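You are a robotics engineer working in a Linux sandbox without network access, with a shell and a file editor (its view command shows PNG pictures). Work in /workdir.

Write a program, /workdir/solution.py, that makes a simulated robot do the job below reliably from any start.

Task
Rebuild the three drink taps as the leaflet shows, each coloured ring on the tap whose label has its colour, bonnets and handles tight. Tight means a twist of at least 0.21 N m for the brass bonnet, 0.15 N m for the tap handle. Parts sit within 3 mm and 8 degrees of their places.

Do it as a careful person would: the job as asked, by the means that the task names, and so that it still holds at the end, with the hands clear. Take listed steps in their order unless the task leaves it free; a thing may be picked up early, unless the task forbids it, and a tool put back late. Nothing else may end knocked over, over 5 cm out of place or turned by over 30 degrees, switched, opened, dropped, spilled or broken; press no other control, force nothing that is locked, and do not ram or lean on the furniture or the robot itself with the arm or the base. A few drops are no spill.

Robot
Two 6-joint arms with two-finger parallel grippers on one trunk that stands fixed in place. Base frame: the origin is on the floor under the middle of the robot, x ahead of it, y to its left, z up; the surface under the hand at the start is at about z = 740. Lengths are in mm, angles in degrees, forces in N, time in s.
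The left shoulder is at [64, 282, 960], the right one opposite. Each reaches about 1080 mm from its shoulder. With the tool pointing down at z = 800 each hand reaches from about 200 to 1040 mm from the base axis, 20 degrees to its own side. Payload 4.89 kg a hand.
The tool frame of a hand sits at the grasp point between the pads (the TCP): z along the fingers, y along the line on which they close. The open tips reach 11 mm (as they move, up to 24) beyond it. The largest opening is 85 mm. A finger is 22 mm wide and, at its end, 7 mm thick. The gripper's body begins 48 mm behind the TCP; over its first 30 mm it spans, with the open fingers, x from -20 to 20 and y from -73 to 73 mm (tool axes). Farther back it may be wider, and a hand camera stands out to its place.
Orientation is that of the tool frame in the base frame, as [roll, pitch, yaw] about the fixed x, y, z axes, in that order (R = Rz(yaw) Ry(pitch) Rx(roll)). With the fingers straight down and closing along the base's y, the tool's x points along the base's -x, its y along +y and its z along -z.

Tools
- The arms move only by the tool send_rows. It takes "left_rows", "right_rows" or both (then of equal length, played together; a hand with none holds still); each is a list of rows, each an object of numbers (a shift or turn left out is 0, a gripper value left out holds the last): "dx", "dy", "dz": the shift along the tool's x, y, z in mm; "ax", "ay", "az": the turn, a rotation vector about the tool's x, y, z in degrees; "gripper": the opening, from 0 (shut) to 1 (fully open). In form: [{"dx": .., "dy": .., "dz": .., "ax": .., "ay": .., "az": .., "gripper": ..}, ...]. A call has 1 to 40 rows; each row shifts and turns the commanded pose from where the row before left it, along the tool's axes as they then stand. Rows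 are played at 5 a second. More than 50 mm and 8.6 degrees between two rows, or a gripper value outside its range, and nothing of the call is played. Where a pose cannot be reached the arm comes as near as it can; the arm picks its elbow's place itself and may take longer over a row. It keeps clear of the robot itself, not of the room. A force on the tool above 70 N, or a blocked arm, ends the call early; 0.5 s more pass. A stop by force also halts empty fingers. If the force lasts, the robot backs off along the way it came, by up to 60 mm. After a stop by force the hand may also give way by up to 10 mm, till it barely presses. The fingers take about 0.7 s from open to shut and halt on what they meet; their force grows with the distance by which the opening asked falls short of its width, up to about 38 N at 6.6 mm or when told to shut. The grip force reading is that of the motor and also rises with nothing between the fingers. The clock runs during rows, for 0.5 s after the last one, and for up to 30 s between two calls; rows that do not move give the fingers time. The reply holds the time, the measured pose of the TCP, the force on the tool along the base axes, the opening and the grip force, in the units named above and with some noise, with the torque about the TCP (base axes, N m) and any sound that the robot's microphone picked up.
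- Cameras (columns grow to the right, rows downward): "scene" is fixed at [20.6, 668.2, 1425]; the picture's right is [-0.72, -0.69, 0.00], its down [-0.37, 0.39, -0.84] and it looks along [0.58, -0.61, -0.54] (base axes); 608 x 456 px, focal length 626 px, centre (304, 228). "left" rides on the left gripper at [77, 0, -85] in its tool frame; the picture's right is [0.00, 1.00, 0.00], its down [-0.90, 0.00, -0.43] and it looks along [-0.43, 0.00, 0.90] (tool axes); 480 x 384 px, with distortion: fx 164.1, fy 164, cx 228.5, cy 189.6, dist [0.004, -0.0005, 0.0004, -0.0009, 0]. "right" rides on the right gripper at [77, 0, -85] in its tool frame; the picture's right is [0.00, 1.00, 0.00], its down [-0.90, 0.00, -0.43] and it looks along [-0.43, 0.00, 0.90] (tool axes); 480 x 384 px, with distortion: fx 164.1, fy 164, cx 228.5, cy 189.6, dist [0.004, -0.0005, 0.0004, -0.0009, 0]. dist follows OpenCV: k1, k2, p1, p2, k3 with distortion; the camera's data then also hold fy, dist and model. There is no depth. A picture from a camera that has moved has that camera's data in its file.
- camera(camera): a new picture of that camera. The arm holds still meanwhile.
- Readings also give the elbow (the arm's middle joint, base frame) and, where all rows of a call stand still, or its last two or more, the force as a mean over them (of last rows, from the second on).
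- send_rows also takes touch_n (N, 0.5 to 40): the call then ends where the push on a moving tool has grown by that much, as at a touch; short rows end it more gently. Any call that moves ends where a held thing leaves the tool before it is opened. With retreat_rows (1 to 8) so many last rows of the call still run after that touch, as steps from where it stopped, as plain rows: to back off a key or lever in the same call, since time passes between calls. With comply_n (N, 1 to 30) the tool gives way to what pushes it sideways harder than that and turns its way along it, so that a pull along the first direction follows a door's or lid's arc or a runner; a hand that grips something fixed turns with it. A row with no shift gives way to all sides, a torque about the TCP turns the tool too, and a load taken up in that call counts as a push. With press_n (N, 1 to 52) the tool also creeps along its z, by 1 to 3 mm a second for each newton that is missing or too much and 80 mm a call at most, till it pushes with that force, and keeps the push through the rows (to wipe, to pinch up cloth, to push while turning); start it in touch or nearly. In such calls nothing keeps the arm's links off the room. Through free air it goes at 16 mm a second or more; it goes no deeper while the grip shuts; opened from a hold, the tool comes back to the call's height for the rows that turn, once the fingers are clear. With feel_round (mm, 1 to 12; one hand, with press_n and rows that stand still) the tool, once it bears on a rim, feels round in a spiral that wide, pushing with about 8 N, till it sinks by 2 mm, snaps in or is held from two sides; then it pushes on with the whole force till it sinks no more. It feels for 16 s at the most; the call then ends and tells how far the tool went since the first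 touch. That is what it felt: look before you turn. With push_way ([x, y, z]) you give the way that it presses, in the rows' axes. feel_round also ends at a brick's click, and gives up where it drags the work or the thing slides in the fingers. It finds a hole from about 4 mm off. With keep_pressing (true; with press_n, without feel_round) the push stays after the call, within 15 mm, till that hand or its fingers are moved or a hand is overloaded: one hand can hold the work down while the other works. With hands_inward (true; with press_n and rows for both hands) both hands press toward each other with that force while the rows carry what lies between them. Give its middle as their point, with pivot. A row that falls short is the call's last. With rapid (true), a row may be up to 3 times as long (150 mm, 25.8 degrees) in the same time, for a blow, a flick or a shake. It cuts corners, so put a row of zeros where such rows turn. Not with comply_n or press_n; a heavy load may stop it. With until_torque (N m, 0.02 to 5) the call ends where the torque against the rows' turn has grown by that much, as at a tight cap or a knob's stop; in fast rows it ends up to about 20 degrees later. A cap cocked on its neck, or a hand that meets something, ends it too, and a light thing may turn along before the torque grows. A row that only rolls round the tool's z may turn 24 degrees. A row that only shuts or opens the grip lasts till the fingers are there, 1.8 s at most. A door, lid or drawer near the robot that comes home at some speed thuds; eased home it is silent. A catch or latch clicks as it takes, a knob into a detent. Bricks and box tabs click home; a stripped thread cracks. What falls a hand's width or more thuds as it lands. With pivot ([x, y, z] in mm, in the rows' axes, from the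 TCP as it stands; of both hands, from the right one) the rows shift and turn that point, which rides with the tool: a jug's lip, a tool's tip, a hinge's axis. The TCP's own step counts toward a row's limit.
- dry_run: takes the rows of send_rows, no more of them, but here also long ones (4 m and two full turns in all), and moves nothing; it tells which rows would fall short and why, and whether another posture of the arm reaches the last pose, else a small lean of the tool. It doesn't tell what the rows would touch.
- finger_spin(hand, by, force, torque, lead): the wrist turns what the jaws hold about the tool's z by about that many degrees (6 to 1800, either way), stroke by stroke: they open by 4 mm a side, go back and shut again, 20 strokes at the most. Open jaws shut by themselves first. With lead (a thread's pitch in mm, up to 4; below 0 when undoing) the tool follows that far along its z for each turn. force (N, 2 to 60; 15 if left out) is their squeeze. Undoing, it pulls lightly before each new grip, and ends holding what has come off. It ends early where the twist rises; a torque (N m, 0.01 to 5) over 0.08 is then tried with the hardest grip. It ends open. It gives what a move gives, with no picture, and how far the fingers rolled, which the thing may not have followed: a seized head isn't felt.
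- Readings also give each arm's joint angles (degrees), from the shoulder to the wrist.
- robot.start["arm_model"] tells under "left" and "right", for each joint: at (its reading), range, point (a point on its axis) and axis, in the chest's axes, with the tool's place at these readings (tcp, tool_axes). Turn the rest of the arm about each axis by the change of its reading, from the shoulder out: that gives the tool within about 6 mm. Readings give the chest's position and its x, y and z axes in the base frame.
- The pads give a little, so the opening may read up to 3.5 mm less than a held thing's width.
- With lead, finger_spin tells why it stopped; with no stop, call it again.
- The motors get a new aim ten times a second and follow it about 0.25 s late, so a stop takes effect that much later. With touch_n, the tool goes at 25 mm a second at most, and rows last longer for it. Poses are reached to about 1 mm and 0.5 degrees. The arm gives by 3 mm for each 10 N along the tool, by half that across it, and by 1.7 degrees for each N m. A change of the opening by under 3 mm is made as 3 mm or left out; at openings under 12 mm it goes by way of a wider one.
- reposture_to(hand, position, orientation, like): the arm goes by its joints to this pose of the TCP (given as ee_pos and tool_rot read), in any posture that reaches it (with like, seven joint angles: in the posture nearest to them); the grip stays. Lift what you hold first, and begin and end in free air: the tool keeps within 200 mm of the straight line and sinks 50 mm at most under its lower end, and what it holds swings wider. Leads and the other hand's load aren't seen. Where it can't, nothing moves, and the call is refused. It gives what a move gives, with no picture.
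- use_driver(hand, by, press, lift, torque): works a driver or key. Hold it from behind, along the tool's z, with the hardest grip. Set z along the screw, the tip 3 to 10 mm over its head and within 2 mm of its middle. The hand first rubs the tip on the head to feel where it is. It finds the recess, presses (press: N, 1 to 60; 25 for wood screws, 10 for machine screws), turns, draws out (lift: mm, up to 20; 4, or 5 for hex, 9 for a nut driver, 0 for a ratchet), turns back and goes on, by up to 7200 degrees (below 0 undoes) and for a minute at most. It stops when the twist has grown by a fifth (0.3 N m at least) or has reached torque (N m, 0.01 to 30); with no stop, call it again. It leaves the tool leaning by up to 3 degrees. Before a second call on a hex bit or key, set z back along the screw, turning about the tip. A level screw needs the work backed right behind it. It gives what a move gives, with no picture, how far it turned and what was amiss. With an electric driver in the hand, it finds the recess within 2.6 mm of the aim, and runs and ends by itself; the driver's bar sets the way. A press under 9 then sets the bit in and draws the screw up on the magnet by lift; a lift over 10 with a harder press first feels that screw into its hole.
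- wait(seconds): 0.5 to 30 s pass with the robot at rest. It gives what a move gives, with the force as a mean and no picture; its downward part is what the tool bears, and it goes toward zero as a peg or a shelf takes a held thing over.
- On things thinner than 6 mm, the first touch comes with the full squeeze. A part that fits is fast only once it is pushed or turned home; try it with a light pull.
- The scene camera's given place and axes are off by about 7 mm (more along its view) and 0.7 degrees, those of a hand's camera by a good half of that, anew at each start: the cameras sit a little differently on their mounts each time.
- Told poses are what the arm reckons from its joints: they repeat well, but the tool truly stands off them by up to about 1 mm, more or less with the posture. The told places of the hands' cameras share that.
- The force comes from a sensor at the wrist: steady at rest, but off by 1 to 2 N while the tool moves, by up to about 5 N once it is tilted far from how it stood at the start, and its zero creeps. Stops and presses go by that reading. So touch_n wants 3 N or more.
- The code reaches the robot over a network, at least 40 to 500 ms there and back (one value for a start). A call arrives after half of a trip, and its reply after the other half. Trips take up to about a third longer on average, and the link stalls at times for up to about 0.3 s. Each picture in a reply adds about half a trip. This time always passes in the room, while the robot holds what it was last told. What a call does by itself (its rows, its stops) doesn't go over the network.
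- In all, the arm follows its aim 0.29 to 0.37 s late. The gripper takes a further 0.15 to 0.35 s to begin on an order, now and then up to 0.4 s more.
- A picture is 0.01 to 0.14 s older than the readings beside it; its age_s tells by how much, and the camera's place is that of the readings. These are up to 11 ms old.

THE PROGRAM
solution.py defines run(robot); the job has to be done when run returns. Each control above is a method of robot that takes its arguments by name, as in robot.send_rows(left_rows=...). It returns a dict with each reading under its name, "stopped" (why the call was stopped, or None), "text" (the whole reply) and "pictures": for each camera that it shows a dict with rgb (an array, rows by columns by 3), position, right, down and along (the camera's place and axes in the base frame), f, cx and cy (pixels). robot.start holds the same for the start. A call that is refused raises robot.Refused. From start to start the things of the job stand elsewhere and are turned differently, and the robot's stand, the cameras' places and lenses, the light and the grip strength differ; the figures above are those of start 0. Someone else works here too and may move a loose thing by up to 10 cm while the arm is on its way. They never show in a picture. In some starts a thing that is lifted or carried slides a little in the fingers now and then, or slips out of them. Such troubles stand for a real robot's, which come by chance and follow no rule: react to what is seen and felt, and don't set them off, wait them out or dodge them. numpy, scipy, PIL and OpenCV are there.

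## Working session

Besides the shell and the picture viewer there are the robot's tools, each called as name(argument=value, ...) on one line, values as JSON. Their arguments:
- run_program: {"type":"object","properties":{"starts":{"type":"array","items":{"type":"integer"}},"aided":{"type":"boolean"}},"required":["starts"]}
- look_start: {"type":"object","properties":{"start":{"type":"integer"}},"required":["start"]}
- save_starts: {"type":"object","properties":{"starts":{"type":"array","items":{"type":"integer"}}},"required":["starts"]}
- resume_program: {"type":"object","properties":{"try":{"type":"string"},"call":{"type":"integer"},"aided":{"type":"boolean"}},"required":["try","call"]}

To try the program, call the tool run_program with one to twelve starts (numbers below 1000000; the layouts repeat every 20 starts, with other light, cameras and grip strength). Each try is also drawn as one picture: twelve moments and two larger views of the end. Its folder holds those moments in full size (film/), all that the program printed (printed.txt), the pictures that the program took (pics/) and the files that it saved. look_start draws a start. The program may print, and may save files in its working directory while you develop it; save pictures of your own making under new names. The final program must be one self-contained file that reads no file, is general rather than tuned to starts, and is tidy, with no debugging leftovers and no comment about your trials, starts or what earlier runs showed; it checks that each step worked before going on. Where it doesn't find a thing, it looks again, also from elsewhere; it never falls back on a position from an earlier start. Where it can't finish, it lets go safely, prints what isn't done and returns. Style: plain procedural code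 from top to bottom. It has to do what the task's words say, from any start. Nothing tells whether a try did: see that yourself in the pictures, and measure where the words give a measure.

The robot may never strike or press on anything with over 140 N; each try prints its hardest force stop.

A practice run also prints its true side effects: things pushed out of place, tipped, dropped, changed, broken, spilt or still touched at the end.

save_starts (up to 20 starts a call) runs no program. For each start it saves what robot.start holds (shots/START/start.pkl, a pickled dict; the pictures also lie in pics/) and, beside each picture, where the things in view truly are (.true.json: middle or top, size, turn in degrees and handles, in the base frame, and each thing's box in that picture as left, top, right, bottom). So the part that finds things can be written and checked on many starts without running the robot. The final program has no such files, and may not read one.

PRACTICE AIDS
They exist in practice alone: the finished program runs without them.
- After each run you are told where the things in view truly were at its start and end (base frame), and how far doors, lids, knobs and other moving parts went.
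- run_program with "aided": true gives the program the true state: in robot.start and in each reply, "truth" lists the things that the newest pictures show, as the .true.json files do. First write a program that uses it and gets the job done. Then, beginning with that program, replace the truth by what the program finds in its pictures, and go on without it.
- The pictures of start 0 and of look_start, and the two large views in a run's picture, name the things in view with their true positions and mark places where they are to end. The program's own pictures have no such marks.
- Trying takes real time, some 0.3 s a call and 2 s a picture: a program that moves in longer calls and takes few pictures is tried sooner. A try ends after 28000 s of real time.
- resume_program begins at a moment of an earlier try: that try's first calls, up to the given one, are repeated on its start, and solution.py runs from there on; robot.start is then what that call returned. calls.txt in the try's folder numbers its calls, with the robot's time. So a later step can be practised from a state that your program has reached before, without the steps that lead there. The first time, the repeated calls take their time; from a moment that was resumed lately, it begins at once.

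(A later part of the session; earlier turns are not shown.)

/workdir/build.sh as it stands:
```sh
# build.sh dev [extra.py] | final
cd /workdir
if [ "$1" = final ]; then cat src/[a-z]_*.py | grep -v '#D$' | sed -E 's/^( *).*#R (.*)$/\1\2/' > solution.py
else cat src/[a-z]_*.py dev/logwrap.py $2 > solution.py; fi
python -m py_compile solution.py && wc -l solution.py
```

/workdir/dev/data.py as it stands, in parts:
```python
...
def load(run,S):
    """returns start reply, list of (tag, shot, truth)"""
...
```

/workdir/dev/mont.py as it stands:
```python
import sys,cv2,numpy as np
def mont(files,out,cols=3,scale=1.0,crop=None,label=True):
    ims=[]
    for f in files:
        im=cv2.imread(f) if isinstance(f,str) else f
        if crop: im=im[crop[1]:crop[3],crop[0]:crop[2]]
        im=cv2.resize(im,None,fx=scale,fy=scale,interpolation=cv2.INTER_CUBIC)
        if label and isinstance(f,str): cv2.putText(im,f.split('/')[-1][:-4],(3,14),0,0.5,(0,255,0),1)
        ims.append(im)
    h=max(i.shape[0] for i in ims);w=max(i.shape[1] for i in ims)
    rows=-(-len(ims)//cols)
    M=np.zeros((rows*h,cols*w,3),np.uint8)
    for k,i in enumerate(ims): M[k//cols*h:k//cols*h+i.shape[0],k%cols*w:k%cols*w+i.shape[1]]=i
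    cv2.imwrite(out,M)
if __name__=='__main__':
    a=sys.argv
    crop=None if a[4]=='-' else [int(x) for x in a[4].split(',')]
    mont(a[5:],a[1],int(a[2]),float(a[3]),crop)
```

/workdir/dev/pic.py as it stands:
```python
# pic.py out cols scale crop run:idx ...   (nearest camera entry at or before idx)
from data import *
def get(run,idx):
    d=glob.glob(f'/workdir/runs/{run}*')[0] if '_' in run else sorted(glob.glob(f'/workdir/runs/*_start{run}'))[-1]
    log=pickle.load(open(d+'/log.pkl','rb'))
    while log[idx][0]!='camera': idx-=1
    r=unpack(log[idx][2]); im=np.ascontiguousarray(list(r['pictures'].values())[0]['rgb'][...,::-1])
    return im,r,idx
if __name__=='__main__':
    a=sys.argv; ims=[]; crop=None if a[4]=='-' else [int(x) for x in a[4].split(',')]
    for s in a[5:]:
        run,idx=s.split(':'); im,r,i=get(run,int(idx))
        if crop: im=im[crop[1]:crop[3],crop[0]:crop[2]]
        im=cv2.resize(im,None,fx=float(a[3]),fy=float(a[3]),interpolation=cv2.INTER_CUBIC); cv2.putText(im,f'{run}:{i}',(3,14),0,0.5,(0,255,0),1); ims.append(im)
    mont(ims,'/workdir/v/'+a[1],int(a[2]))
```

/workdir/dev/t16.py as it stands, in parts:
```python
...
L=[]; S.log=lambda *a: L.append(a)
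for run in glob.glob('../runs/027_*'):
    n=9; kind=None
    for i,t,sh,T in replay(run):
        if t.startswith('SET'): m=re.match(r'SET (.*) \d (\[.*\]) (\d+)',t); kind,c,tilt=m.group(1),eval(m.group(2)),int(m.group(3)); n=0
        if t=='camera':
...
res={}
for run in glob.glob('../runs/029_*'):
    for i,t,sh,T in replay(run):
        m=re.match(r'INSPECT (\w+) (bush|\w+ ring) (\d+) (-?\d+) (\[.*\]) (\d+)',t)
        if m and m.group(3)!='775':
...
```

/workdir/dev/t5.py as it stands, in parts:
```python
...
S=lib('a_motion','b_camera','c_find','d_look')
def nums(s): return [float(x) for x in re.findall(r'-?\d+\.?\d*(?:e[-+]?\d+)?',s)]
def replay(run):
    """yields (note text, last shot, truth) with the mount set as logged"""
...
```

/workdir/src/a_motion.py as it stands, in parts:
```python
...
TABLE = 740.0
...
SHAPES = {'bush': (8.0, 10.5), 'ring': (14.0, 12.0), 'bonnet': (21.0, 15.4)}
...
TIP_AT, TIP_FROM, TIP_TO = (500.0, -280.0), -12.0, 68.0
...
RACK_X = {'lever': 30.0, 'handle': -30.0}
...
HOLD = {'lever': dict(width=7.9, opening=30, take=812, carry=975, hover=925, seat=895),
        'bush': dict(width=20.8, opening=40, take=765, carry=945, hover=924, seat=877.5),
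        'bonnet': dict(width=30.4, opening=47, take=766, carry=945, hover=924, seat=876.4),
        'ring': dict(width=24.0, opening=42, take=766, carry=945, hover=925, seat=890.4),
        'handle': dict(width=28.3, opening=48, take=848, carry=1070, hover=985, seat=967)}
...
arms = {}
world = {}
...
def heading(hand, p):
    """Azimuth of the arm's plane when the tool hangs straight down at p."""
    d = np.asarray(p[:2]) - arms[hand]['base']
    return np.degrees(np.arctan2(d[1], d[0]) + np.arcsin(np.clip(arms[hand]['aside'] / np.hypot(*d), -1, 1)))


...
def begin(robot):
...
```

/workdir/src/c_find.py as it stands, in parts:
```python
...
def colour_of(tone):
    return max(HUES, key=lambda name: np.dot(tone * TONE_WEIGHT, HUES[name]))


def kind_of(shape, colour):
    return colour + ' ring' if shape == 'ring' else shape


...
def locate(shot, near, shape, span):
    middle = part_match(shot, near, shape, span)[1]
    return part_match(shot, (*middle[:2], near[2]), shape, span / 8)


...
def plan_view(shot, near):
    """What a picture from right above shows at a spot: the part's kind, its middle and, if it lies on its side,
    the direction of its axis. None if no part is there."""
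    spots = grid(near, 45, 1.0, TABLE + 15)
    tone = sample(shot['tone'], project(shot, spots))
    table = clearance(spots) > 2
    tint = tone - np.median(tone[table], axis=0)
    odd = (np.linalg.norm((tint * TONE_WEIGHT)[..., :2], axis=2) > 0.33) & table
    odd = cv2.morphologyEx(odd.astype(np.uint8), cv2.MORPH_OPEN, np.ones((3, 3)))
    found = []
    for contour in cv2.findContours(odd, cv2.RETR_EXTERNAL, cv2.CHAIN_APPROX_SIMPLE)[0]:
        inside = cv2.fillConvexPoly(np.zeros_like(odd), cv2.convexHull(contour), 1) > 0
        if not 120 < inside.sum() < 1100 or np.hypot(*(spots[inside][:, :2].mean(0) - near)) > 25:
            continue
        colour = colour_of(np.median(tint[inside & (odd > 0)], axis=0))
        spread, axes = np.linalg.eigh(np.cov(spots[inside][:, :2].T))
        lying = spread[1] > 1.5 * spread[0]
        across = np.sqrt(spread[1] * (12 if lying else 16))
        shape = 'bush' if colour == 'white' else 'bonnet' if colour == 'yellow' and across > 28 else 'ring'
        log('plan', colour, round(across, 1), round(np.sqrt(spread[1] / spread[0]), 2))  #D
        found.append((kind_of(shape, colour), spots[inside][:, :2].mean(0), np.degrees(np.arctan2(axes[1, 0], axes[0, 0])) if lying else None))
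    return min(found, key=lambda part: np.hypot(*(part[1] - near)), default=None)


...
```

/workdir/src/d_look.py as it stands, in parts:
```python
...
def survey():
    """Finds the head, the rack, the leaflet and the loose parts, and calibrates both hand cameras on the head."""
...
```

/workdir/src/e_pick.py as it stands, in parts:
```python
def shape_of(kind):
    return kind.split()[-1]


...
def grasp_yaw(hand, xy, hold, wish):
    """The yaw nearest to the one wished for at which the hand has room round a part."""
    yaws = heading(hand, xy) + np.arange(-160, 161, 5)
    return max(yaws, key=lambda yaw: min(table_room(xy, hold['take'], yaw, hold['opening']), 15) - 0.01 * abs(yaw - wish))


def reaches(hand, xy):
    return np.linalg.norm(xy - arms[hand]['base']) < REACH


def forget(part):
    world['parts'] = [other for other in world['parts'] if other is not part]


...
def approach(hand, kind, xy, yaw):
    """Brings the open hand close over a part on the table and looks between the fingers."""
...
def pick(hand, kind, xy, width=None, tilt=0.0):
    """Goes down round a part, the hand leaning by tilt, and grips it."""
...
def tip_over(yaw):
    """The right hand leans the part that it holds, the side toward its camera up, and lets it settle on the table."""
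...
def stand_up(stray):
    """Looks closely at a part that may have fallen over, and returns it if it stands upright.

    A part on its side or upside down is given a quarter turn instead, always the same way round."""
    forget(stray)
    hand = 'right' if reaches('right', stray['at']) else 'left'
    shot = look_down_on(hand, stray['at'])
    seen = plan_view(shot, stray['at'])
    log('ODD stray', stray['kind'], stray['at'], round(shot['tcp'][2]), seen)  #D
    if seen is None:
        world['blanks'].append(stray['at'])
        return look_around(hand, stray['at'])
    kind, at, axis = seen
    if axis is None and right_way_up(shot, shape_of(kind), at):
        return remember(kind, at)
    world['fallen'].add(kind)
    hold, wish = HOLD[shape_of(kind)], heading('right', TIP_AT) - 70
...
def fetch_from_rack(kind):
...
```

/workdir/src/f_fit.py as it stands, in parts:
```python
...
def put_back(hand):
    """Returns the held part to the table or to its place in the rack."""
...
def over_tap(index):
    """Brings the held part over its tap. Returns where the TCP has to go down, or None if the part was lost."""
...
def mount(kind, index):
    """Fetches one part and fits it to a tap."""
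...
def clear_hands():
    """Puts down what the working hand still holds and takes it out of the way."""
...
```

```bash
cd /workdir/dev && cat > t17.py <<'EOF'
from t5 import *
L=[]; S.log=lambda *a: L.append(a)
res={}
def note(sh,kind,c,tilt):
    del L[:]; pv=S.plan_view(sh,np.array(c[:2]))
    if pv: res.setdefault((kind.split()[-1],45<tilt<135),[]).append((round(float(max(S.locate(sh,(*pv[1],740),s,4)[0] for s in S.SHAPES)),2),float(L[0][3])))
for run in glob.glob('../runs/027_*'):
    n=9; kind=None
    for i,t,sh,T in replay(run):
        if t.startswith('SET'): m=re.match(r'SET (.*) \d (\[.*\]) (\d+)',t); kind,c,tilt=m.group(1),eval(m.group(2)),int(m.group(3)); n=0
        if t=='camera':
            n+=1
            if n in (2,3) and kind: note(sh,kind,c,tilt)
for run in glob.glob('../runs/029_*'):
    for i,t,sh,T in replay(run):
        m=re.match(r'INSPECT (\w+) (bush|\w+ ring) (\d+) (-?\d+) (\[.*\]) (\d+)',t)
        if m and m.group(3)!='775': note(sh,m.group(2),eval(m.group(5)),int(m.group(6)))
        if t.startswith('ODD stray'): note(sh,'bush' if 'white' in t else 'ring',nums(t)[:2],90)
for k,v in res.items():
    v=np.array(v); print(k,len(v),'score',np.sort(v[:,0])[[0,1,-2,-1]].tolist(),'ratio',np.sort(v[:,1])[[0,1,-2,-1]].tolist())
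EOF
python t17.py; python pic.py a.png 2 2 - 029_start124:178 029_start135:301
```

```text
('bonnet', True) 8 score [0.11, 0.14, 0.27, 0.34] ratio [1.26, 1.27, 1.32, 1.33]
('bonnet', False) 8 score [0.48, 0.65, 0.83, 0.83] ratio [1.01, 1.02, 1.05, 1.07]
('ring', True) 12 score [0.09, 0.13, 0.26, 0.26] ratio [1.29, 1.36, 1.46, 1.47]
('ring', False) 70 score [0.73, 0.78, 0.97, 0.97] ratio [1.0, 1.0, 1.2, 1.28]
('bush', False) 29 score [0.95, 0.95, 0.99, 0.99] ratio [1.0, 1.01, 1.05, 1.05]
('bush', True) 2 score [-0.02, 0.01, -0.02, 0.01] ratio [1.98, 2.1, 1.98, 2.1]
```

View /workdir/v/a.png

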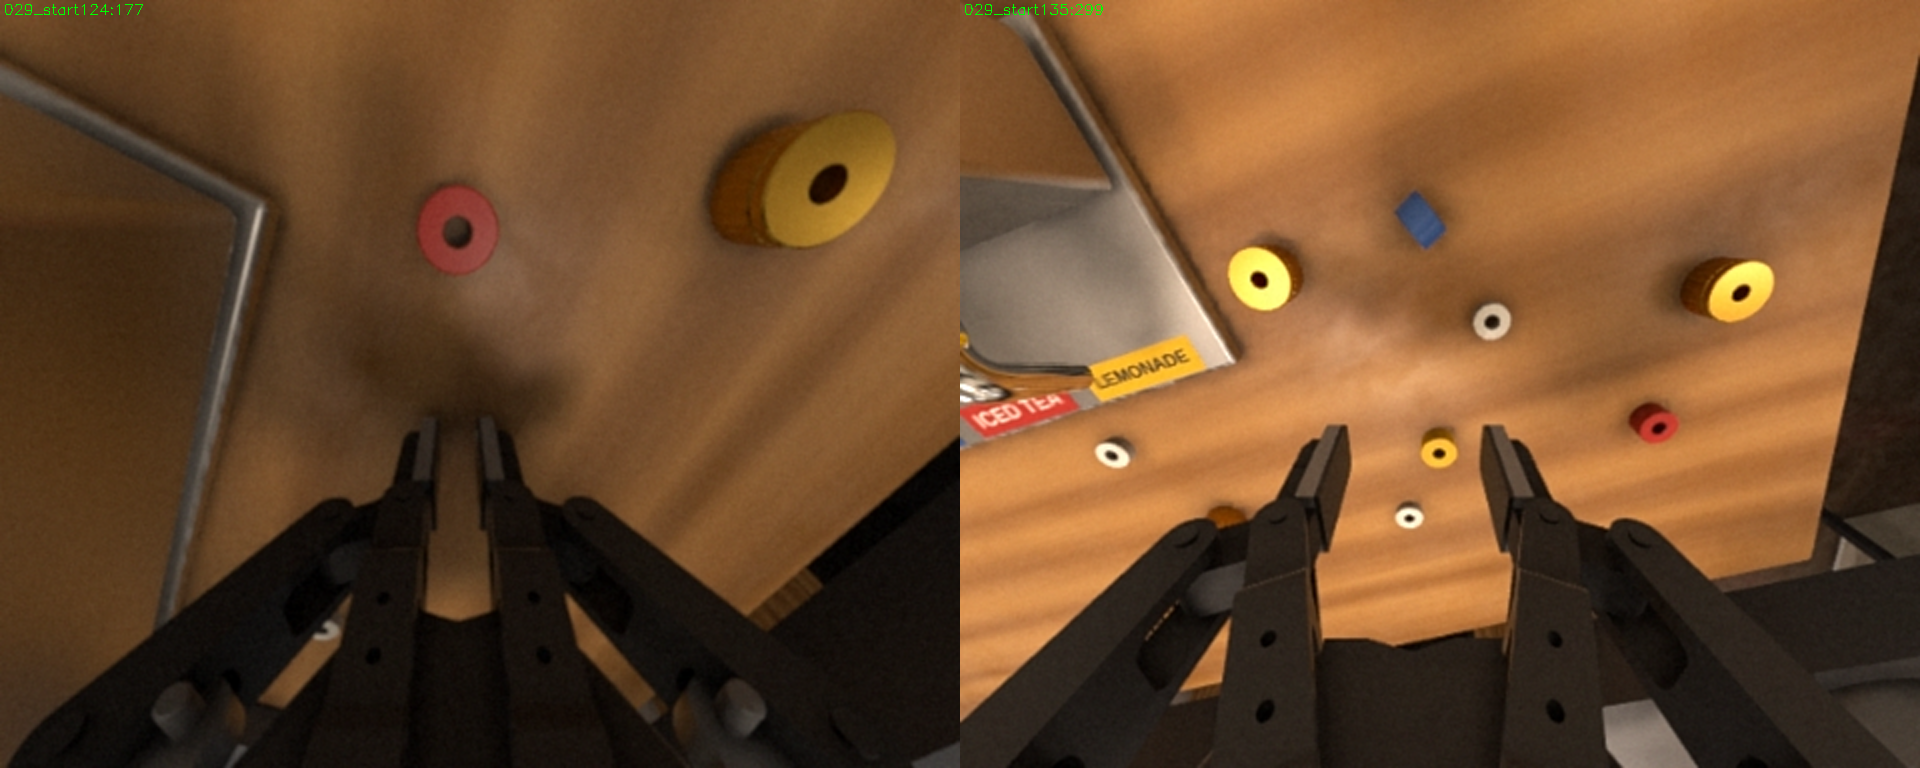

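```bash
cd /workdir && python - <<'EOF'
s=open('src/c_find.py').read()
a=s.index("        if not 120 < inside.sum()"); b=s.index("    return min(found, key")
s=s[:a]+'''        middle = spots[inside][:, :2].mean(0)
        if not 120 < inside.sum() < 1200 or np.hypot(*(middle - near)) > 25:
            continue
        colour = colour_of(np.median(tint[inside & (odd > 0)], axis=0))
        spread, axes = np.linalg.eigh(np.cov(spots[inside][:, :2].T))
        roundness = max(locate(shot, (*middle, TABLE), shape, 4)[0] for shape in SHAPES)
        lying = np.sqrt(spread[1] / spread[0]) > roundness + 0.76
        across = np.sqrt(12 * spread[1] if lying else 16 * spread[0])
        shape = 'bush' if colour == 'white' else 'bonnet' if colour == 'yellow' and across > 28 else 'ring'
        log('plan', colour, round(across, 1), round(np.sqrt(spread[1] / spread[0]), 2), round(roundness, 2))  #D
        found.append((kind_of(shape, colour), middle, np.degrees(np.arctan2(axes[1, 0], axes[0, 0])) if lying else None))
'''+s[b:]
s=s.replace("""        middle = spots[inside][:, :2].mean(0)
        if not 120""","""        middle = spots[inside][:, :2].mean(0)
        if not 120""")
open('src/c_find.py','w').write(s)
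EOF
cat > dev/x5.py <<'EOF'
def main(robot):
    begin(robot); survey()
    for kind in RACK_X:
        fetch_from_rack(kind); over_tap(0); put_back('left')
    for kind,n in (('bush',2),('red ring',1),('bonnet',1),('yellow ring',2)):
        part=min((p for p in world['parts'] if p['kind']==kind),key=lambda p:np.hypot(*(p['at']-TIP_AT)))
        if not reaches('right',part['at']): continue
        log('== TIP',kind,n)
        forget(part); wish=heading('right',TIP_AT)-70
        approach('right',kind,part['at'],grasp_yaw('right',part['at'],HOLD[shape_of(kind)],wish))
        if not pick('right',kind,part['at'],None,TIP_FROM): continue
        world['fallen'].add(kind)
        tip_over(wish)
        if n==2:
            at=arms['right']['p'][:2]
            near=min(world['parts'],key=lambda p:np.hypot(*(p['at']-at)))
            stand_up(near)
    for shape in ('lever','bush','bonnet','ring'):
        for index in range(3):
            mount(kind_of(shape, world['labels'][index]), index)
    clear_hands()
EOF
cat > dev/tilts.py <<'EOF'
# last true state of each part that was seen in the left hand over a tap / at the end
from data import *
for d in sorted(glob.glob(f'/workdir/runs/{sys.argv[1]}_start*')):
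    log=pickle.load(open(d+'/log.pkl','rb')); bad=set()
    for n,kw,r in log:
        for t in (r.get('truth') or []):
            if t['centre'][2]>845 and t['tilt']>30: bad.add((t['name'],t['tilt']))
    print(d[-12:],'flipped high:',bad)
EOF
sh build.sh dev dev/x5.py; cd dev; python t16.py | tail -22; python tilts.py 028;  python tilts.py 026
```

```text
1182 solution.py
207 blue ring 0 800 None []
208 bonnet 90 850 bonnet [('yellow', '31.3', '1.32', '0.23')]
208 bonnet 90 800 bonnet [('yellow', '31.4', '1.3', '0.11')]
208 bonnet 180 850 bonnet [('yellow', '32.5', '1.03', '0.65'), ('bonnet', '0.94')]
208 bonnet 180 800 bonnet [('yellow', '32.7', '1.05', '0.73'), ('bonnet', '1.41')]
208 bonnet 90 850 bonnet [('yellow', '31.3', '1.33', '0.27')]
208 bonnet 90 800 bonnet [('yellow', '31.5', '1.29', '0.15')]
208 bonnet 0 850 bonnet [('yellow', '32.7', '1.02', '0.71'), ('bonnet', '0.16')]
208 bonnet 0 800 bonnet [('yellow', '32.3', '1.07', '0.48'), ('bonnet', '0.16')]
208 yellow ring 90 850 yellow ring [('yellow', '22.9', '1.36', '0.19')]
208 yellow ring 90 800 yellow ring [('yellow', '23.3', '1.43', '0.09')]
208 yellow ring 158 850 yellow ring [('yellow', '24.5', '1.03', '0.88'), ('ring', '0.4')]
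208 yellow ring 158 800 yellow ring [('yellow', '22.1', '1.08', '0.84'), ('ring', '0.41')]
208 blue ring 90 850 blue ring [('blue', '24.7', '1.44', '0.18')]
208 blue ring 90 800 blue ring [('blue', '24.2', '1.42', '0.19')]
208 blue ring 180 850 blue ring [('blue', '26.4', '1.02', '0.73'), ('ring', '0.57')]
208 blue ring 180 800 blue ring [('blue', '26.1', '1.02', '0.87'), ('ring', '0.61')]
('790', False) [0.08, 0.08, 0.1, 0.1, 0.1, 0.1, 0.1, 0.11, 0.11, 0.11, 0.12, 0.12, 0.12, 0.12, 0.12, 0.13, 0.14, 0.15, 0.15, 0.16, 0.16, 0.17, 0.17, 0.17, 0.17, 0.18, 0.18, 0.18, 0.18, 0.2, 0.21]
('790', True) [0.26, 0.27, 0.27, 0.29, 0.29, 0.31, 0.33, 0.38, 0.38, 0.42, 0.47, 0.53, 0.54, 0.59, 0.6, 0.74]
('772', True) [0.27, 0.27, 0.28, 0.29, 0.29, 0.32, 0.32, 0.33, 0.39, 0.42, 0.45, 0.47, 0.54, 0.56, 0.56, 0.69]
('772', False) [0.04, 0.04, 0.06, 0.07, 0.08, 0.09, 0.09, 0.09, 0.09, 0.1, 0.11, 0.11, 0.11, 0.12, 0.12, 0.13, 0.13, 0.13, 0.13, 0.13, 0.14, 0.14, 0.15, 0.15, 0.15, 0.15, 0.15, 0.17, 0.17, 0.18]
none [319, 320, 322, 323, 329, 332, 332, 335, 342, 345, 381, 382, 384, 385, 395, 398, 405, 408, 418, 421]
028_start132 flipped high: set()
028_start137 flipped high: set()
028_start205 flipped high: set()
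028_start209 flipped high: {('nylon bush', 178), ('nylon bush', 179), ('nylon bush', 180)}
028_start210 flipped high: set()
028_start211 flipped high: set()
026_start132 flipped high: set()
026_start136 flipped high: set()
026_start137 flipped high: {('brass bonnet', 180)}
026_start138 flipped high: set()
026_start139 flipped high: set()
026_start200 flipped high: set()
026_start201 flipped high: set()
026_start202 flipped high: set()
026_start203 flipped high: set()
026_start204 flipped high: set()
026_start205 flipped high: set()
026_start206 flipped high: set()
```

run_program(starts=[124,135,212,213], aided=true)

```text
start 124: the program crashed; ended at 994 s after 574 calls; force stops 0; side effects: none; picture: runs/030_start124/film.png
truly, at the start (base frame, mm): tap head middle [591.0, 26.0, 796.0], turned 79.0 degrees; tap lever middle [479.0, 277.0, 777.0], turned -112.0 degrees; nylon bush middle [447.0, 123.0, 744.0], turned -179.0 degrees; blue ring middle [639.0, -165.0, 747.0], turned 17.0 degrees; tap lever middle [534.0, 254.0, 777.0], turned -112.0 degrees; nylon bush middle [584.0, -257.0, 744.0], turned 81.0 degrees; red ring middle [431.0, -109.0, 747.0], turned -113.0 degrees; tap lever middle [590.0, 232.0, 777.0], turned -112.0 degrees; nylon bush middle [799.0, 73.0, 744.0], turned 88.0 degrees; yellow ring middle [701.0, -167.0, 747.0], turned 2.0 degrees; brass bonnet middle [360.0, -143.0, 750.0], turned 81.0 degrees; tap handle middle [502.0, 333.0, 810.0], turned 68.0 degrees; brass bonnet middle [519.0, -229.0, 750.0], turned 150.0 degrees; tap handle middle [557.0, 310.0, 810.0], turned 68.0 degrees; brass bonnet middle [522.0, -287.0, 750.0], turned 151.0 degrees; tap handle middle [613.0, 287.0, 810.0], turned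 68.0 degrees
truly, at the end (base frame, mm): tap head middle [592.0, 26.0, 796.0], turned 79.0 degrees; tap lever middle [595.0, -67.0, 860.0], turned -101.0 degrees; blue ring middle [639.0, -165.0, 747.0], turned 17.0 degrees; tap lever middle [612.0, 22.0, 860.0], turned -97.0 degrees; nylon bush middle [628.0, 110.0, 856.0], turned 91.0 degrees; red ring middle [404.0, -291.0, 751.0], turned -160.0 degrees; tap lever middle [629.0, 110.0, 861.0], turned -101.0 degrees; yellow ring middle [571.0, -184.0, 751.0], turned 21.0 degrees; brass bonnet middle [594.0, -66.0, 854.0], turned 60.0 degrees; tap handle middle [501.0, 333.0, 810.0], turned 68.0 degrees; brass bonnet middle [611.0, 22.0, 854.0], turned 143.0 degrees; tap handle middle [557.0, 310.0, 810.0], turned 68.0 degrees; brass bonnet middle [557.0, -168.0, 755.0], turned -157.0 degrees; tap handle middle [613.0, 287.0, 810.0], turned 68.0 degrees; tap leaflet middle [870.0, -169.0, 873.0], turned -87.0 degrees; drying rack middle [546.0, 282.0, 758.0], turned -112.0 degrees
Traceback (most recent call last):
  File "solution.py", line 1159, in run
    try: (main if 'main' in globals() else real_run)(robot)
         ~~~~~~~~~~~~~~~~~~~~~~~~~~~~~~~~~~~~~~~~~~~^^^^^^^
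  File "solution.py", line 1181, in main
    mount(kind_of(shape, world['labels'][index]), index)
    ~~~~~^^^^^^^^^^^^^^^^^^^^^^^^^^^^^^^^^^^^^^^^^^^^^^^
  File "solution.py", line 1084, in mount
    fetch_part(kind)
    ~~~~~~~~~~^^^^^^
  File "solution.py", line 906, in fetch_part
    search(kind)
    ~~~~~~^^^^^^
  File "solution.py", line 750, in search
    raise RuntimeError('no %s was found' % kind)
RuntimeError: no bonnet was found

start 135: the program crashed; ended at 842 s after 460 calls; force stops 0; side effects: none; picture: runs/030_start135/film.png
truly, at the start (base frame, mm): tap head middle [614.0, 68.0, 796.0], turned -93.0 degrees; tap lever middle [564.0, 286.0, 777.0], turned -76.0 degrees; nylon bush middle [498.0, 49.0, 744.0], turned 6.0 degrees; blue ring middle [661.0, -375.0, 747.0], turned -162.0 degrees; tap lever middle [623.0, 300.0, 777.0], turned -76.0 degrees; nylon bush middle [370.0, -122.0, 744.0], turned -69.0 degrees; red ring middle [638.0, -180.0, 747.0], turned -87.0 degrees; tap lever middle [681.0, 314.0, 777.0], turned -76.0 degrees; nylon bush middle [501.0, -124.0, 744.0], turned 108.0 degrees; yellow ring middle [426.0, -164.0, 747.0], turned -2.0 degrees; brass bonnet middle [412.0, 18.0, 750.0], turned -145.0 degrees; tap handle middle [550.0, 345.0, 810.0], turned 104.0 degrees; brass bonnet middle [564.0, -115.0, 750.0], turned 82.0 degrees; tap handle middle [609.0, 359.0, 810.0], turned 104.0 degrees; brass bonnet middle [474.0, -342.0, 750.0], turned 118.0 degrees; tap handle middle [667.0, 373.0, 810.0], turned 104.0 degrees
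truly, at the end (base frame, mm): tap head middle [614.0, 68.0, 796.0], turned -93.0 degrees; tap lever middle [597.0, 160.0, 860.0], turned -93.0 degrees; blue ring middle [661.0, -375.0, 747.0], turned -162.0 degrees; tap lever middle [594.0, 70.0, 860.0], turned -93.0 degrees; red ring middle [503.0, -235.0, 751.0], turned -160.0 degrees; tap lever middle [589.0, -20.0, 861.0], turned -93.0 degrees; nylon bush middle [589.0, -20.0, 856.0], turned 52.0 degrees; yellow ring middle [456.0, -273.0, 747.0], turned -21.0 degrees; brass bonnet middle [598.0, 159.0, 854.0], turned -149.0 degrees; tap handle middle [550.0, 345.0, 810.0], turned 104.0 degrees; brass bonnet middle [594.0, 69.0, 854.0], turned 15.0 degrees; tap handle middle [609.0, 359.0, 810.0], turned 104.0 degrees; brass bonnet middle [440.0, -290.0, 755.0], turned 138.0 degrees; tap handle middle [667.0, 373.0, 810.0], turned 104.0 degrees; tap leaflet middle [825.0, -16.0, 873.0], turned -92.0 degrees; catch cup middle [515.0, 610.0, 769.0], turned -90.0 degrees
Traceback (most recent call last):
  File "solution.py", line 1159, in run
    try: (main if 'main' in globals() else real_run)(robot)
         ~~~~~~~~~~~~~~~~~~~~~~~~~~~~~~~~~~~~~~~~~~~^^^^^^^
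  File "solution.py", line 1181, in main
    mount(kind_of(shape, world['labels'][index]), index)
    ~~~~~^^^^^^^^^^^^^^^^^^^^^^^^^^^^^^^^^^^^^^^^^^^^^^^
  File "solution.py", line 1084, in mount
    fetch_part(kind)
    ~~~~~~~~~~^^^^^^
  File "solution.py", line 906, in fetch_part
    search(kind)
    ~~~~~~^^^^^^
  File "solution.py", line 750, in search
    raise RuntimeError('no %s was found' % kind)
RuntimeError: no bonnet was found

start 212: the program ran to its end; ended at 1741 s after 863 calls; force stops 0; side effects: none; picture: runs/030_start212/film.png
truly, at the start (base frame, mm): tap head middle [516.0, 8.0, 796.0], turned 168.0 degrees; tap lever middle [606.0, 255.0, 777.0], turned -56.0 degrees; nylon bush middle [716.0, -104.0, 744.0], turned 148.0 degrees; blue ring middle [394.0, -269.0, 747.0], turned 23.0 degrees; tap lever middle [656.0, 289.0, 777.0], turned -56.0 degrees; nylon bush middle [445.0, -223.0, 744.0], turned 57.0 degrees; red ring middle [736.0, -38.0, 747.0], turned -167.0 degrees; tap lever middle [705.0, 323.0, 777.0], turned -56.0 degrees; nylon bush middle [708.0, 129.0, 744.0], turned 96.0 degrees; yellow ring middle [663.0, -196.0, 747.0], turned 162.0 degrees; brass bonnet middle [602.0, -221.0, 750.0], turned -174.0 degrees; tap handle middle [573.0, 305.0, 810.0], turned 124.0 degrees; brass bonnet middle [671.0, -287.0, 750.0], turned -140.0 degrees; tap handle middle [622.0, 338.0, 810.0], turned 124.0 degrees; brass bonnet middle [468.0, -291.0, 750.0], turned -88.0 degrees; tap handle middle [672.0, 372.0, 810.0], turned 124.0 degrees
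truly, at the end (base frame, mm): tap head middle [517.0, 8.0, 796.0], turned 167.0 degrees; tap lever middle [609.0, 9.0, 860.0], turned 168.0 degrees; blue ring middle [609.0, 9.0, 872.0], turned 25.0 degrees; tap lever middle [521.0, 28.0, 860.0], turned 169.0 degrees; red ring middle [521.0, 28.0, 872.0], turned -163.0 degrees; tap lever middle [433.0, 48.0, 860.0], turned 167.0 degrees; yellow ring middle [432.0, 49.0, 872.0], turned -162.0 degrees; brass bonnet middle [609.0, 8.0, 854.0], turned -156.0 degrees; tap handle middle [573.0, 305.0, 810.0], turned 125.0 degrees; brass bonnet middle [521.0, 28.0, 854.0], turned -152.0 degrees; tap handle middle [622.0, 338.0, 810.0], turned 124.0 degrees; brass bonnet middle [433.0, 47.0, 854.0], turned 176.0 degrees; tap handle middle [672.0, 372.0, 810.0], turned 124.0 degrees

start 213: the program ran to its end; ended at 1266 s after 667 calls; force stops 0; side effects: none; picture: runs/030_start213/film.png
truly, at the start (base frame, mm): tap head middle [768.0, 44.0, 796.0], turned -87.0 degrees; tap lever middle [612.0, 252.0, 777.0], turned -71.0 degrees; nylon bush middle [631.0, -1.0, 744.0], turned -14.0 degrees; blue ring middle [698.0, -175.0, 747.0], turned 66.0 degrees; tap lever middle [669.0, 271.0, 777.0], turned -71.0 degrees; nylon bush middle [497.0, -57.0, 744.0], turned 16.0 degrees; red ring middle [475.0, -168.0, 747.0], turned -68.0 degrees; tap lever middle [726.0, 290.0, 777.0], turned -71.0 degrees; nylon bush middle [829.0, -284.0, 744.0], turned 96.0 degrees; yellow ring middle [642.0, -348.0, 747.0], turned 175.0 degrees; brass bonnet middle [679.0, -296.0, 750.0], turned 66.0 degrees; tap handle middle [593.0, 309.0, 810.0], turned 109.0 degrees; brass bonnet middle [776.0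, -181.0, 750.0], turned -144.0 degrees; tap handle middle [650.0, 328.0, 810.0], turned 109.0 degrees; brass bonnet middle [753.0, -286.0, 750.0], turned 166.0 degrees; tap handle middle [706.0, 347.0, 810.0], turned 109.0 degrees
truly, at the end (base frame, mm): tap head middle [768.0, 44.0, 796.0], turned -87.0 degrees; tap lever middle [742.0, 133.0, 860.0], turned -88.0 degrees; blue ring middle [742.0, 133.0, 872.0], turned 64.0 degrees; tap lever middle [748.0, 43.0, 860.0], turned -87.0 degrees; red ring middle [748.0, 44.0, 872.0], turned -84.0 degrees; tap lever middle [752.0, -47.0, 860.0], turned -87.0 degrees; yellow ring middle [752.0, -46.0, 872.0], turned -161.0 degrees; brass bonnet middle [743.0, 133.0, 854.0], turned 55.0 degrees; tap handle middle [592.0, 309.0, 810.0], turned 109.0 degrees; brass bonnet middle [748.0, 43.0, 854.0], turned -154.0 degrees; tap handle middle [650.0, 328.0, 810.0], turned 109.0 degrees; brass bonnet middle [753.0, -47.0, 854.0], turned 162.0 degrees; tap handle middle [706.0, 347.0, 810.0], turned 109.0 degrees; catch cup middle [615.0, 610.0, 769.0], turned -90.0 degrees; thumb nut middle [615.0, 690.0, 747.0], turned 90.0 degrees
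```

```bash
cd /workdir; for s in 124 135 212 213; do echo "# $s"; grep -E "== TIP|== b|== .*ring|ODD|LOST|plan|shade|travel|SOUND|touched" runs/030_start$s/log.txt | cut -c1-150 | sed -E 's/^\[[0-9]+\|([0-9]+)\|[0-9]+s\]/\1/; s/ODD stray//; s/[][()]//g; s/ +/ /g' | awk '{printf "%s; ", $0} END{print ""}' | sed 's/; \([0-9]*\) ==/\n\1 ==/g'; done; cd dev; python tilts.py 030
```

```text
# 124
131 == TIP bush 2; 158 plan white 20.0 2.08 0.04; 159 white stray 445. -262.5 776 'bush', 444.57, -263.12, -65.88384243524513
182 == TIP red ring 1
207 == TIP bonnet 1
232 == TIP yellow ring 2; 260 plan yellow 33.1 1.03 0.79; 261 bonnet 518.75 -228. 775 'bonnet', 519.63, -228.61, None; 262 shade bonnet 0.12
332 == bush 0; 338 plan white 20.6 1.04 0.97; 339 bush 446.75 122.5 775 'bush', 447.37, 123.37, None; 340 shade bush 0.11
365 == bush 1; 371 plan white 20.6 1.04 0.98; 372 bush 461. -257. 776 'bush', 460.34, -257.07, None; 373 shade bush 0.28; 382 ODD width bush 0.0; 394 plan white 20.7 1.08 0.99; 395 bush 799. 73.25 796 'bush', 798.47, 72.61, None; 396 shade bush 0.17
420 == bush 2; 426 plan white 20.4 1.04 0.99; 427 bush 473. -336.75 776 'bush', 472.62, -336.97, None; 428 shade bush 0.31; 454 plan white 20.1 2.05 -0.05; 455 white stray 447.5 -225. 775 'bush', 447.07, -225.61, -67.37885231464244; 481 plan white 20.3 1.05 0.98; 482 bush 448.25 -231.5 776 'bush', 447.79, -231.47, None; 483 shade bush 0.1
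508 == bonnet 0; 514 plan yellow 33.4 1.01 0.74; 515 bonnet 359.75 -142.5 776 'bonnet', 359.75, -143.34, None; 516 shade bonnet 0.12
568 == bonnet 1; 574 plan yellow 33.5 1.0 0.9; 575 bonnet 519. -228.5 777 'bonnet', 518.74, -229.14, None; 576 shade bonnet 0.14
628 == bonnet 2; 642 yellow stray 567.5 -177.5 777 None; 
# 135
134 == TIP bush 2; 144 ODD width bush 0.0
146 == TIP red ring 1
169 == TIP bonnet 1
191 == TIP yellow ring 2; 216 yellow ring 456.75 -272.25 776 None
292 == bush 0
316 == bush 1
340 == bush 2
364 == bonnet 0; 370 plan yellow 33.4 1.03 0.64; 371 bonnet 411.25 19.25 776 'bonnet', 411.7 , 17.12, None; 372 shade bonnet 0.11
420 == bonnet 1; 426 plan yellow 33.7 1.01 0.81; 427 bonnet 563.75 -115.5 777 'bonnet', 564.3, -115.4, None; 428 shade bonnet 0.14
478 == bonnet 2; 494 yellow stray 445. -295. 775 None; 
# 212
131 == TIP bush 2; 158 plan white 20.6 2.05 -0.02; 159 white stray 510. -227.5 776 'bush', 508.97, -227.41, -67.71331636726208
182 == TIP red ring 1
207 == TIP bonnet 1
229 == TIP yellow ring 2; 257 yellow stray 445. -195. 776 None
334 == bush 0; 340 plan white 21.3 1.03 0.98; 341 bush 707.5 128.25 777 'bush', 707.56, 128.77, None; 342 shade bush 0.17
369 == bush 1; 375 plan white 21.5 1.0 0.99; 376 bush 508.75 -236. 778 'bush', 508.61, -235.85, None; 377 shade bush 0.29; 403 plan white 21.0 1.03 0.99; 404 bush 717.25 -104.25 776 'bush', 716.75, -104.37, None; 405 shade bush 0.16
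430 == bush 2; 436 plan white 20.5 2.06 -0.01; 437 white stray 500. -237.5 776 'bush', 498.96, -238.64, -66.25736095035323; 463 plan white 20.9 1.03 0.99; 464 bush 502.25 -244.5 776 'bush', 500.72, -244.51, None; 465 shade bush 0.17
490 == bonnet 0; 496 plan yellow 33.3 1.02 0.86; 497 bonnet 602.75 -221. 776 'bonnet', 601.74, -221.23, None; 498 shade bonnet 0.17
549 == bonnet 1; 555 plan yellow 33.5 1.01 0.88; 556 bonnet 672. -287.25 776 'bonnet', 670.97, -287.38, None; 557 shade bonnet 0.13; 577 plan yellow 33.4 1.01 0.84; 578 bonnet 580. -200. 776 'bonnet', 580.19, -200.9 , None; 579 shade bonnet 0.17
631 == bonnet 2; 647 plan yellow 23.9 1.32 0.32; 648 yellow stray 435. -222.5 777 'yellow ring', 439.2 , -230.97, -61.547912955223495; 707 plan yellow 32.2 1.32 0.19; 708 yellow stray 422.5 -215. 776 'bonnet', 424.72, -210.19, -67.00583848875019; 734 plan yellow 33.2 1.01 0.68; 735 bonnet 556.75 -203.5 775 'bonnet', 556.15, -201.3 , None; 736 shade bonnet 0.51; 779 plan yellow 31.6 1.28 0.23; 780 yellow stray 545. -207.5 775 'bonnet', 549.67, -201.92, -68.4227840686252; 806 plan yellow 33.2 1.02 0.82; 807 bonnet 558.5 -200.25 776 'bonnet', 557.69, -200.84, None; 808 shade bonnet 0.17
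860 == blue ring 0
884 == red ring 1; 890 plan red 23.7 1.42 0.25; 891 red stray 362.5 -315. 775 'red ring', 357.04, -315.75, -69.40234183389062; 917 plan red 24.7 1.04 0.81; 918 red ring 431.75 -217. 776 'red ring', 430.68, -216.48, None; 919 shade ring 0.44; 945 plan red 23.8 1.42 0.21; 946 red stray 430. -215. 776 'red ring', 428.85, -215.81, -66.17743290302364; 972 plan red 25.2 1.02 0.81; 973 red ring 430. -217.75 775 'red ring', 428.9 , -217.94, None; 974 shade ring 0.15
1001 == yellow ring 2; 1007 plan yellow 25.2 1.04 0.89; 1008 yellow ring 501.25 -238.25 776 'yellow ring', 500.22, -238.75, None; 1009 shade ring 0.33; 1035 plan yellow 23.9 1.39 0.28; 1036 yellow stray 502.5 -242.5 776 'yellow ring', 499.01, -241.56, -69.72650836225974; 1062 plan yellow 25.1 1.02 0.88; 1063 yellow ring 499.75 -240.25 776 'yellow ring', 498.53, -240.56, None; 1064 shade ring 0.14; 
# 213
131 == TIP bush 2; 141 ODD width bush 0.0
143 == TIP red ring 1
166 == TIP bonnet 1
188 == TIP yellow ring 2; 213 plan yellow 24.2 1.44 0.28; 214 yellow stray 432.5 -280. 776 'yellow ring', 429.94, -279.53, -69.17411911302165
304 == bush 0
328 == bush 1
352 == bush 2
393 == bonnet 0; 399 plan yellow 33.1 1.04 0.7; 400 bonnet 427.25 -244.25 777 'bonnet', 425.71, -245.4 , None; 401 shade bonnet 0.14
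451 == bonnet 1; 457 plan yellow 32.6 1.04 0.66; 458 bonnet 776.75 -180.75 775 'bonnet', 776.96, -181.36, None; 459 shade bonnet 0.12; 479 plan yellow 33.6 1.01 0.82; 480 bonnet 630. -155. 776 'bonnet', 629.01, -155.92, None; 481 shade bonnet 0.13
529 == bonnet 2; 535 plan yellow 33.5 1.02 0.89; 536 bonnet 752.5 -286. 776 'bonnet', 752.73, -286.48, None; 537 shade bonnet 0.11; 557 plan yellow 32.9 1.04 0.82; 558 bonnet 625. -160. 775 'bonnet', 624.53, -160.4 , None; 559 shade bonnet 0.11
608 == blue ring 0
651 == red ring 1; 657 plan red 23.8 1.42 0.31; 658 red stray 490. -247.5 776 'red ring', 486.96, -248.07, -64.4791308967761; 684 plan red 24.8 1.04 0.82; 685 red ring 487. -250.25 776 'red ring', 485.97, -250.72, None; 686 shade ring 0.39; 712 plan red 23.9 1.42 0.3; 713 red stray 487.5 -250. 776 'red ring', 484.32, -249.71, -68.23755316955793; 739 plan red 25.2 1.0 0.81; 740 red ring 484.5 -250.5 775 'red ring', 483.24, -250.84, None; 741 shade ring 0.13
768 == yellow ring 2; 774 plan yellow 25.0 1.03 0.85; 775 yellow ring 544.25 -204.75 777 'yellow ring', 543.19, -204.99, None; 776 shade ring 0.25; 802 plan yellow 24.3 1.44 0.22; 803 yellow stray 487.5 -252.5 776 'yellow ring', 483.77, -250.11, -67.59539816888662; 829 plan yellow 25.4 1.01 0.82; 830 yellow ring 484.5 -252.5 776 'yellow ring', 483.53, -252.8 , None; 831 shade ring 0.1; 
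030_start124 flipped high: set()
030_start135 flipped high: set()
030_start212 flipped high: set()
030_start213 flipped high: set()
```

```bash
cd /workdir/dev && python pic.py a.png 3 1.1 - 030_start124:642 030_start135:216 030_start135:494 030_start212:257 030_start124:378 030_start135:141; python - <<'EOF'
from data import *
for run,lo,hi in (('124',373,384),('135',136,146),('213',133,143),('124',133,143),('212',377,387)):
  log=pickle.load(open(f'/workdir/runs/030_start{run}/log.pkl','rb'))
  for i in range(lo,hi):
    n,kw,r=log[i]
    if n=='note': print('   ',i,kw[0][:90]); continue
    if n=='camera': continue
    p=np.array(r['right_ee_pos'])
    print(run,i,r['right_ee_pos'],r['right_tool_rot'],r['right_contact_force'],r['right_width'],(r.get('stopped') or '')[:25],[(t['centre'],t['tilt']) for t in r.get('truth',[]) if 'bush' in t['name'] and np.hypot(*(t['centre'][:2]-p[:2]))<100])
EOF
```

```text
    373 shade bush 0.28
    374 room 44.3
124 375 [391.4, -223.0, 934.6] [180.0, -0.2, -25.9] [-0.4, -0.1, -0.1] 50.5  [([461.0, -257.0, 744.0], 180)]
124 376 [461.2, -257.4, 934.9] [-180.0, -0.2, 79.1] [-0.5, 0.3, 0.2] 40.3  [([461.0, -257.0, 744.0], 180)]
124 377 [460.1, -257.4, 800.7] [-180.0, -0.2, 79.3] [-0.4, 0.0, 0.7] 40.3  []
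124 379 [461.4, -252.8, 787.2] [179.8, 12.2, 79.1] [0.0, 0.2, 0.2] 40.3  []
124 380 [461.6, -252.4, 767.3] [179.8, 12.2, 79.1] [0.0, -0.1, 1.1] 40.3  []
124 381 [461.5, -252.4, 767.3] [179.8, 12.2, 79.1] [0.1, 0.0, 1.2] 0.0  []
    382 ODD width bush 0.0
124 383 [461.5, -252.4, 767.3] [179.8, 12.2, 79.1] [0.0, 0.0, 1.3] 39.9  []
135 136 [301.2, -690.7, 1097.0] [-180.0, -0.2, 109.9] [0.2, -0.3, 0.5] 85.1  []
135 137 [301.1, -690.8, 1097.0] [-180.0, -0.2, 109.9] [0.1, 0.0, 0.7] 85.1  []
135 138 [501.2, -123.8, 934.5] [-179.8, -0.2, 109.4] [0.0, -0.2, 0.4] 40.3  [([501.0, -124.0, 744.0], 0)]
135 139 [501.3, -123.8, 800.7] [-179.9, -0.1, 109.3] [-0.3, 0.0, 0.4] 40.3  [([555.0, -163.0, 744.0], 0)]
135 141 [500.2, -118.7, 786.9] [179.8, 11.8, 109.3] [0.1, -1.4, 0.1] 40.3  [([555.0, -163.0, 744.0], 0)]
135 142 [499.3, -118.6, 766.9] [179.8, 11.8, 109.3] [-0.6, -0.8, 0.3] 40.3  [([555.0, -163.0, 744.0], 0)]
135 143 [499.2, -118.5, 766.8] [179.9, 12.3, 109.3] [-0.1, -1.3, 0.3] 0.0  [([555.0, -163.0, 744.0], 0)]
    144 ODD width bush 0.0
135 145 [499.2, -118.5, 766.8] [179.9, 12.3, 109.3] [0.1, -0.9, 0.4] 39.9  [([555.0, -163.0, 744.0], 0)]
213 133 [302.1, -690.9, 1101.6] [-180.0, -0.3, 110.2] [-0.5, 0.8, -0.2] 85.1  []
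213 134 [302.2, -690.9, 1101.6] [-180.0, -0.3, 110.2] [-0.8, 0.3, 0.0] 85.1  []
213 135 [497.5, -57.5, 936.7] [179.9, -0.1, 111.0] [0.7, 1.0, 0.7] 39.6  [([497.0, -57.0, 744.0], 0)]
213 136 [497.9, -56.5, 802.7] [179.9, -0.1, 111.0] [-0.6, 0.7, 1.4] 39.6  [([458.0, -93.0, 744.0], 0)]
213 138 [496.3, -53.2, 787.9] [179.8, 11.9, 110.9] [-0.5, 0.6, 1.2] 39.6  [([458.0, -93.0, 744.0], 0)]
213 139 [496.3, -53.2, 767.3] [179.8, 11.9, 110.9] [0.4, 0.6, 1.6] 39.6  [([458.0, -93.0, 744.0], 0)]
213 140 [496.3, -53.2, 767.3] [-179.6, 11.9, 111.0] [-0.3, 0.5, 1.3] 0.0  [([458.0, -93.0, 744.0], 0)]
    141 ODD width bush 0.0
213 142 [496.3, -53.2, 767.3] [-179.6, 11.9, 111.0] [-0.1, 0.6, 1.5] 40.0  [([458.0, -93.0, 744.0], 0)]
124 133 [300.0, -689.5, 1101.5] [-179.7, 0.1, 110.2] [0.2, 0.3, -0.1] 85.1  []
124 134 [300.2, -689.4, 1101.5] [-179.7, 0.1, 110.2] [-0.2, 0.3, 0.0] 85.1  []
124 135 [581.1, -257.8, 934.0] [-179.7, 0.3, 113.2] [-0.4, -0.6, 0.0] 40.3  [([584.0, -257.0, 744.0], 0)]
124 136 [581.0, -258.3, 800.2] [-179.8, 0.3, 113.2] [0.0, -0.2, 0.2] 40.3  [([584.0, -257.0, 744.0], 0)]
124 138 [580.5, -254.0, 787.0] [-179.7, 11.8, 113.2] [1.0, -0.6, 0.8] 40.3  [([584.0, -257.0, 744.0], 0)]
124 139 [580.7, -253.2, 766.3] [179.8, 11.9, 113.1] [0.7, -1.1, 0.5] 40.3  [([584.0, -257.0, 744.0], 0)]
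124 140 [580.7, -253.2, 766.3] [179.8, 11.9, 113.1] [1.0, -1.0, 0.7] 20.1  [([583.0, -257.0, 744.0], 0)]
    141 glide 60 0
124 142 [581.0, -253.2, 794.8] [179.7, -0.1, 113.2] [0.3, -0.5, -0.2] 20.1  [([581.0, -253.0, 772.0], 12)]
    377 shade bush 0.29
    378 room 53.6
212 379 [438.0, -205.7, 933.5] [-179.6, 0.1, -23.8] [-0.8, 0.5, -0.4] 50.7  []
212 380 [509.4, -236.2, 933.4] [179.8, -0.2, 111.3] [-1.5, 0.0, 0.0] 40.9  []
212 381 [508.7, -235.9, 799.4] [179.7, -0.1, 111.5] [-1.1, 0.3, -0.1] 40.9  []
212 383 [507.6, -231.1, 786.4] [180.0, 12.0, 111.5] [-1.6, 0.6, -0.2] 40.9  []
212 384 [506.8, -231.7, 766.7] [-179.9, 12.0, 111.5] [-1.5, 0.1, 0.4] 40.9  []
212 385 [506.9, -231.6, 766.8] [180.0, 12.0, 111.5] [-1.5, -0.1, 0.6] 20.7  [([508.0, -236.0, 744.0], 180)]
    386 glide 60 0
```

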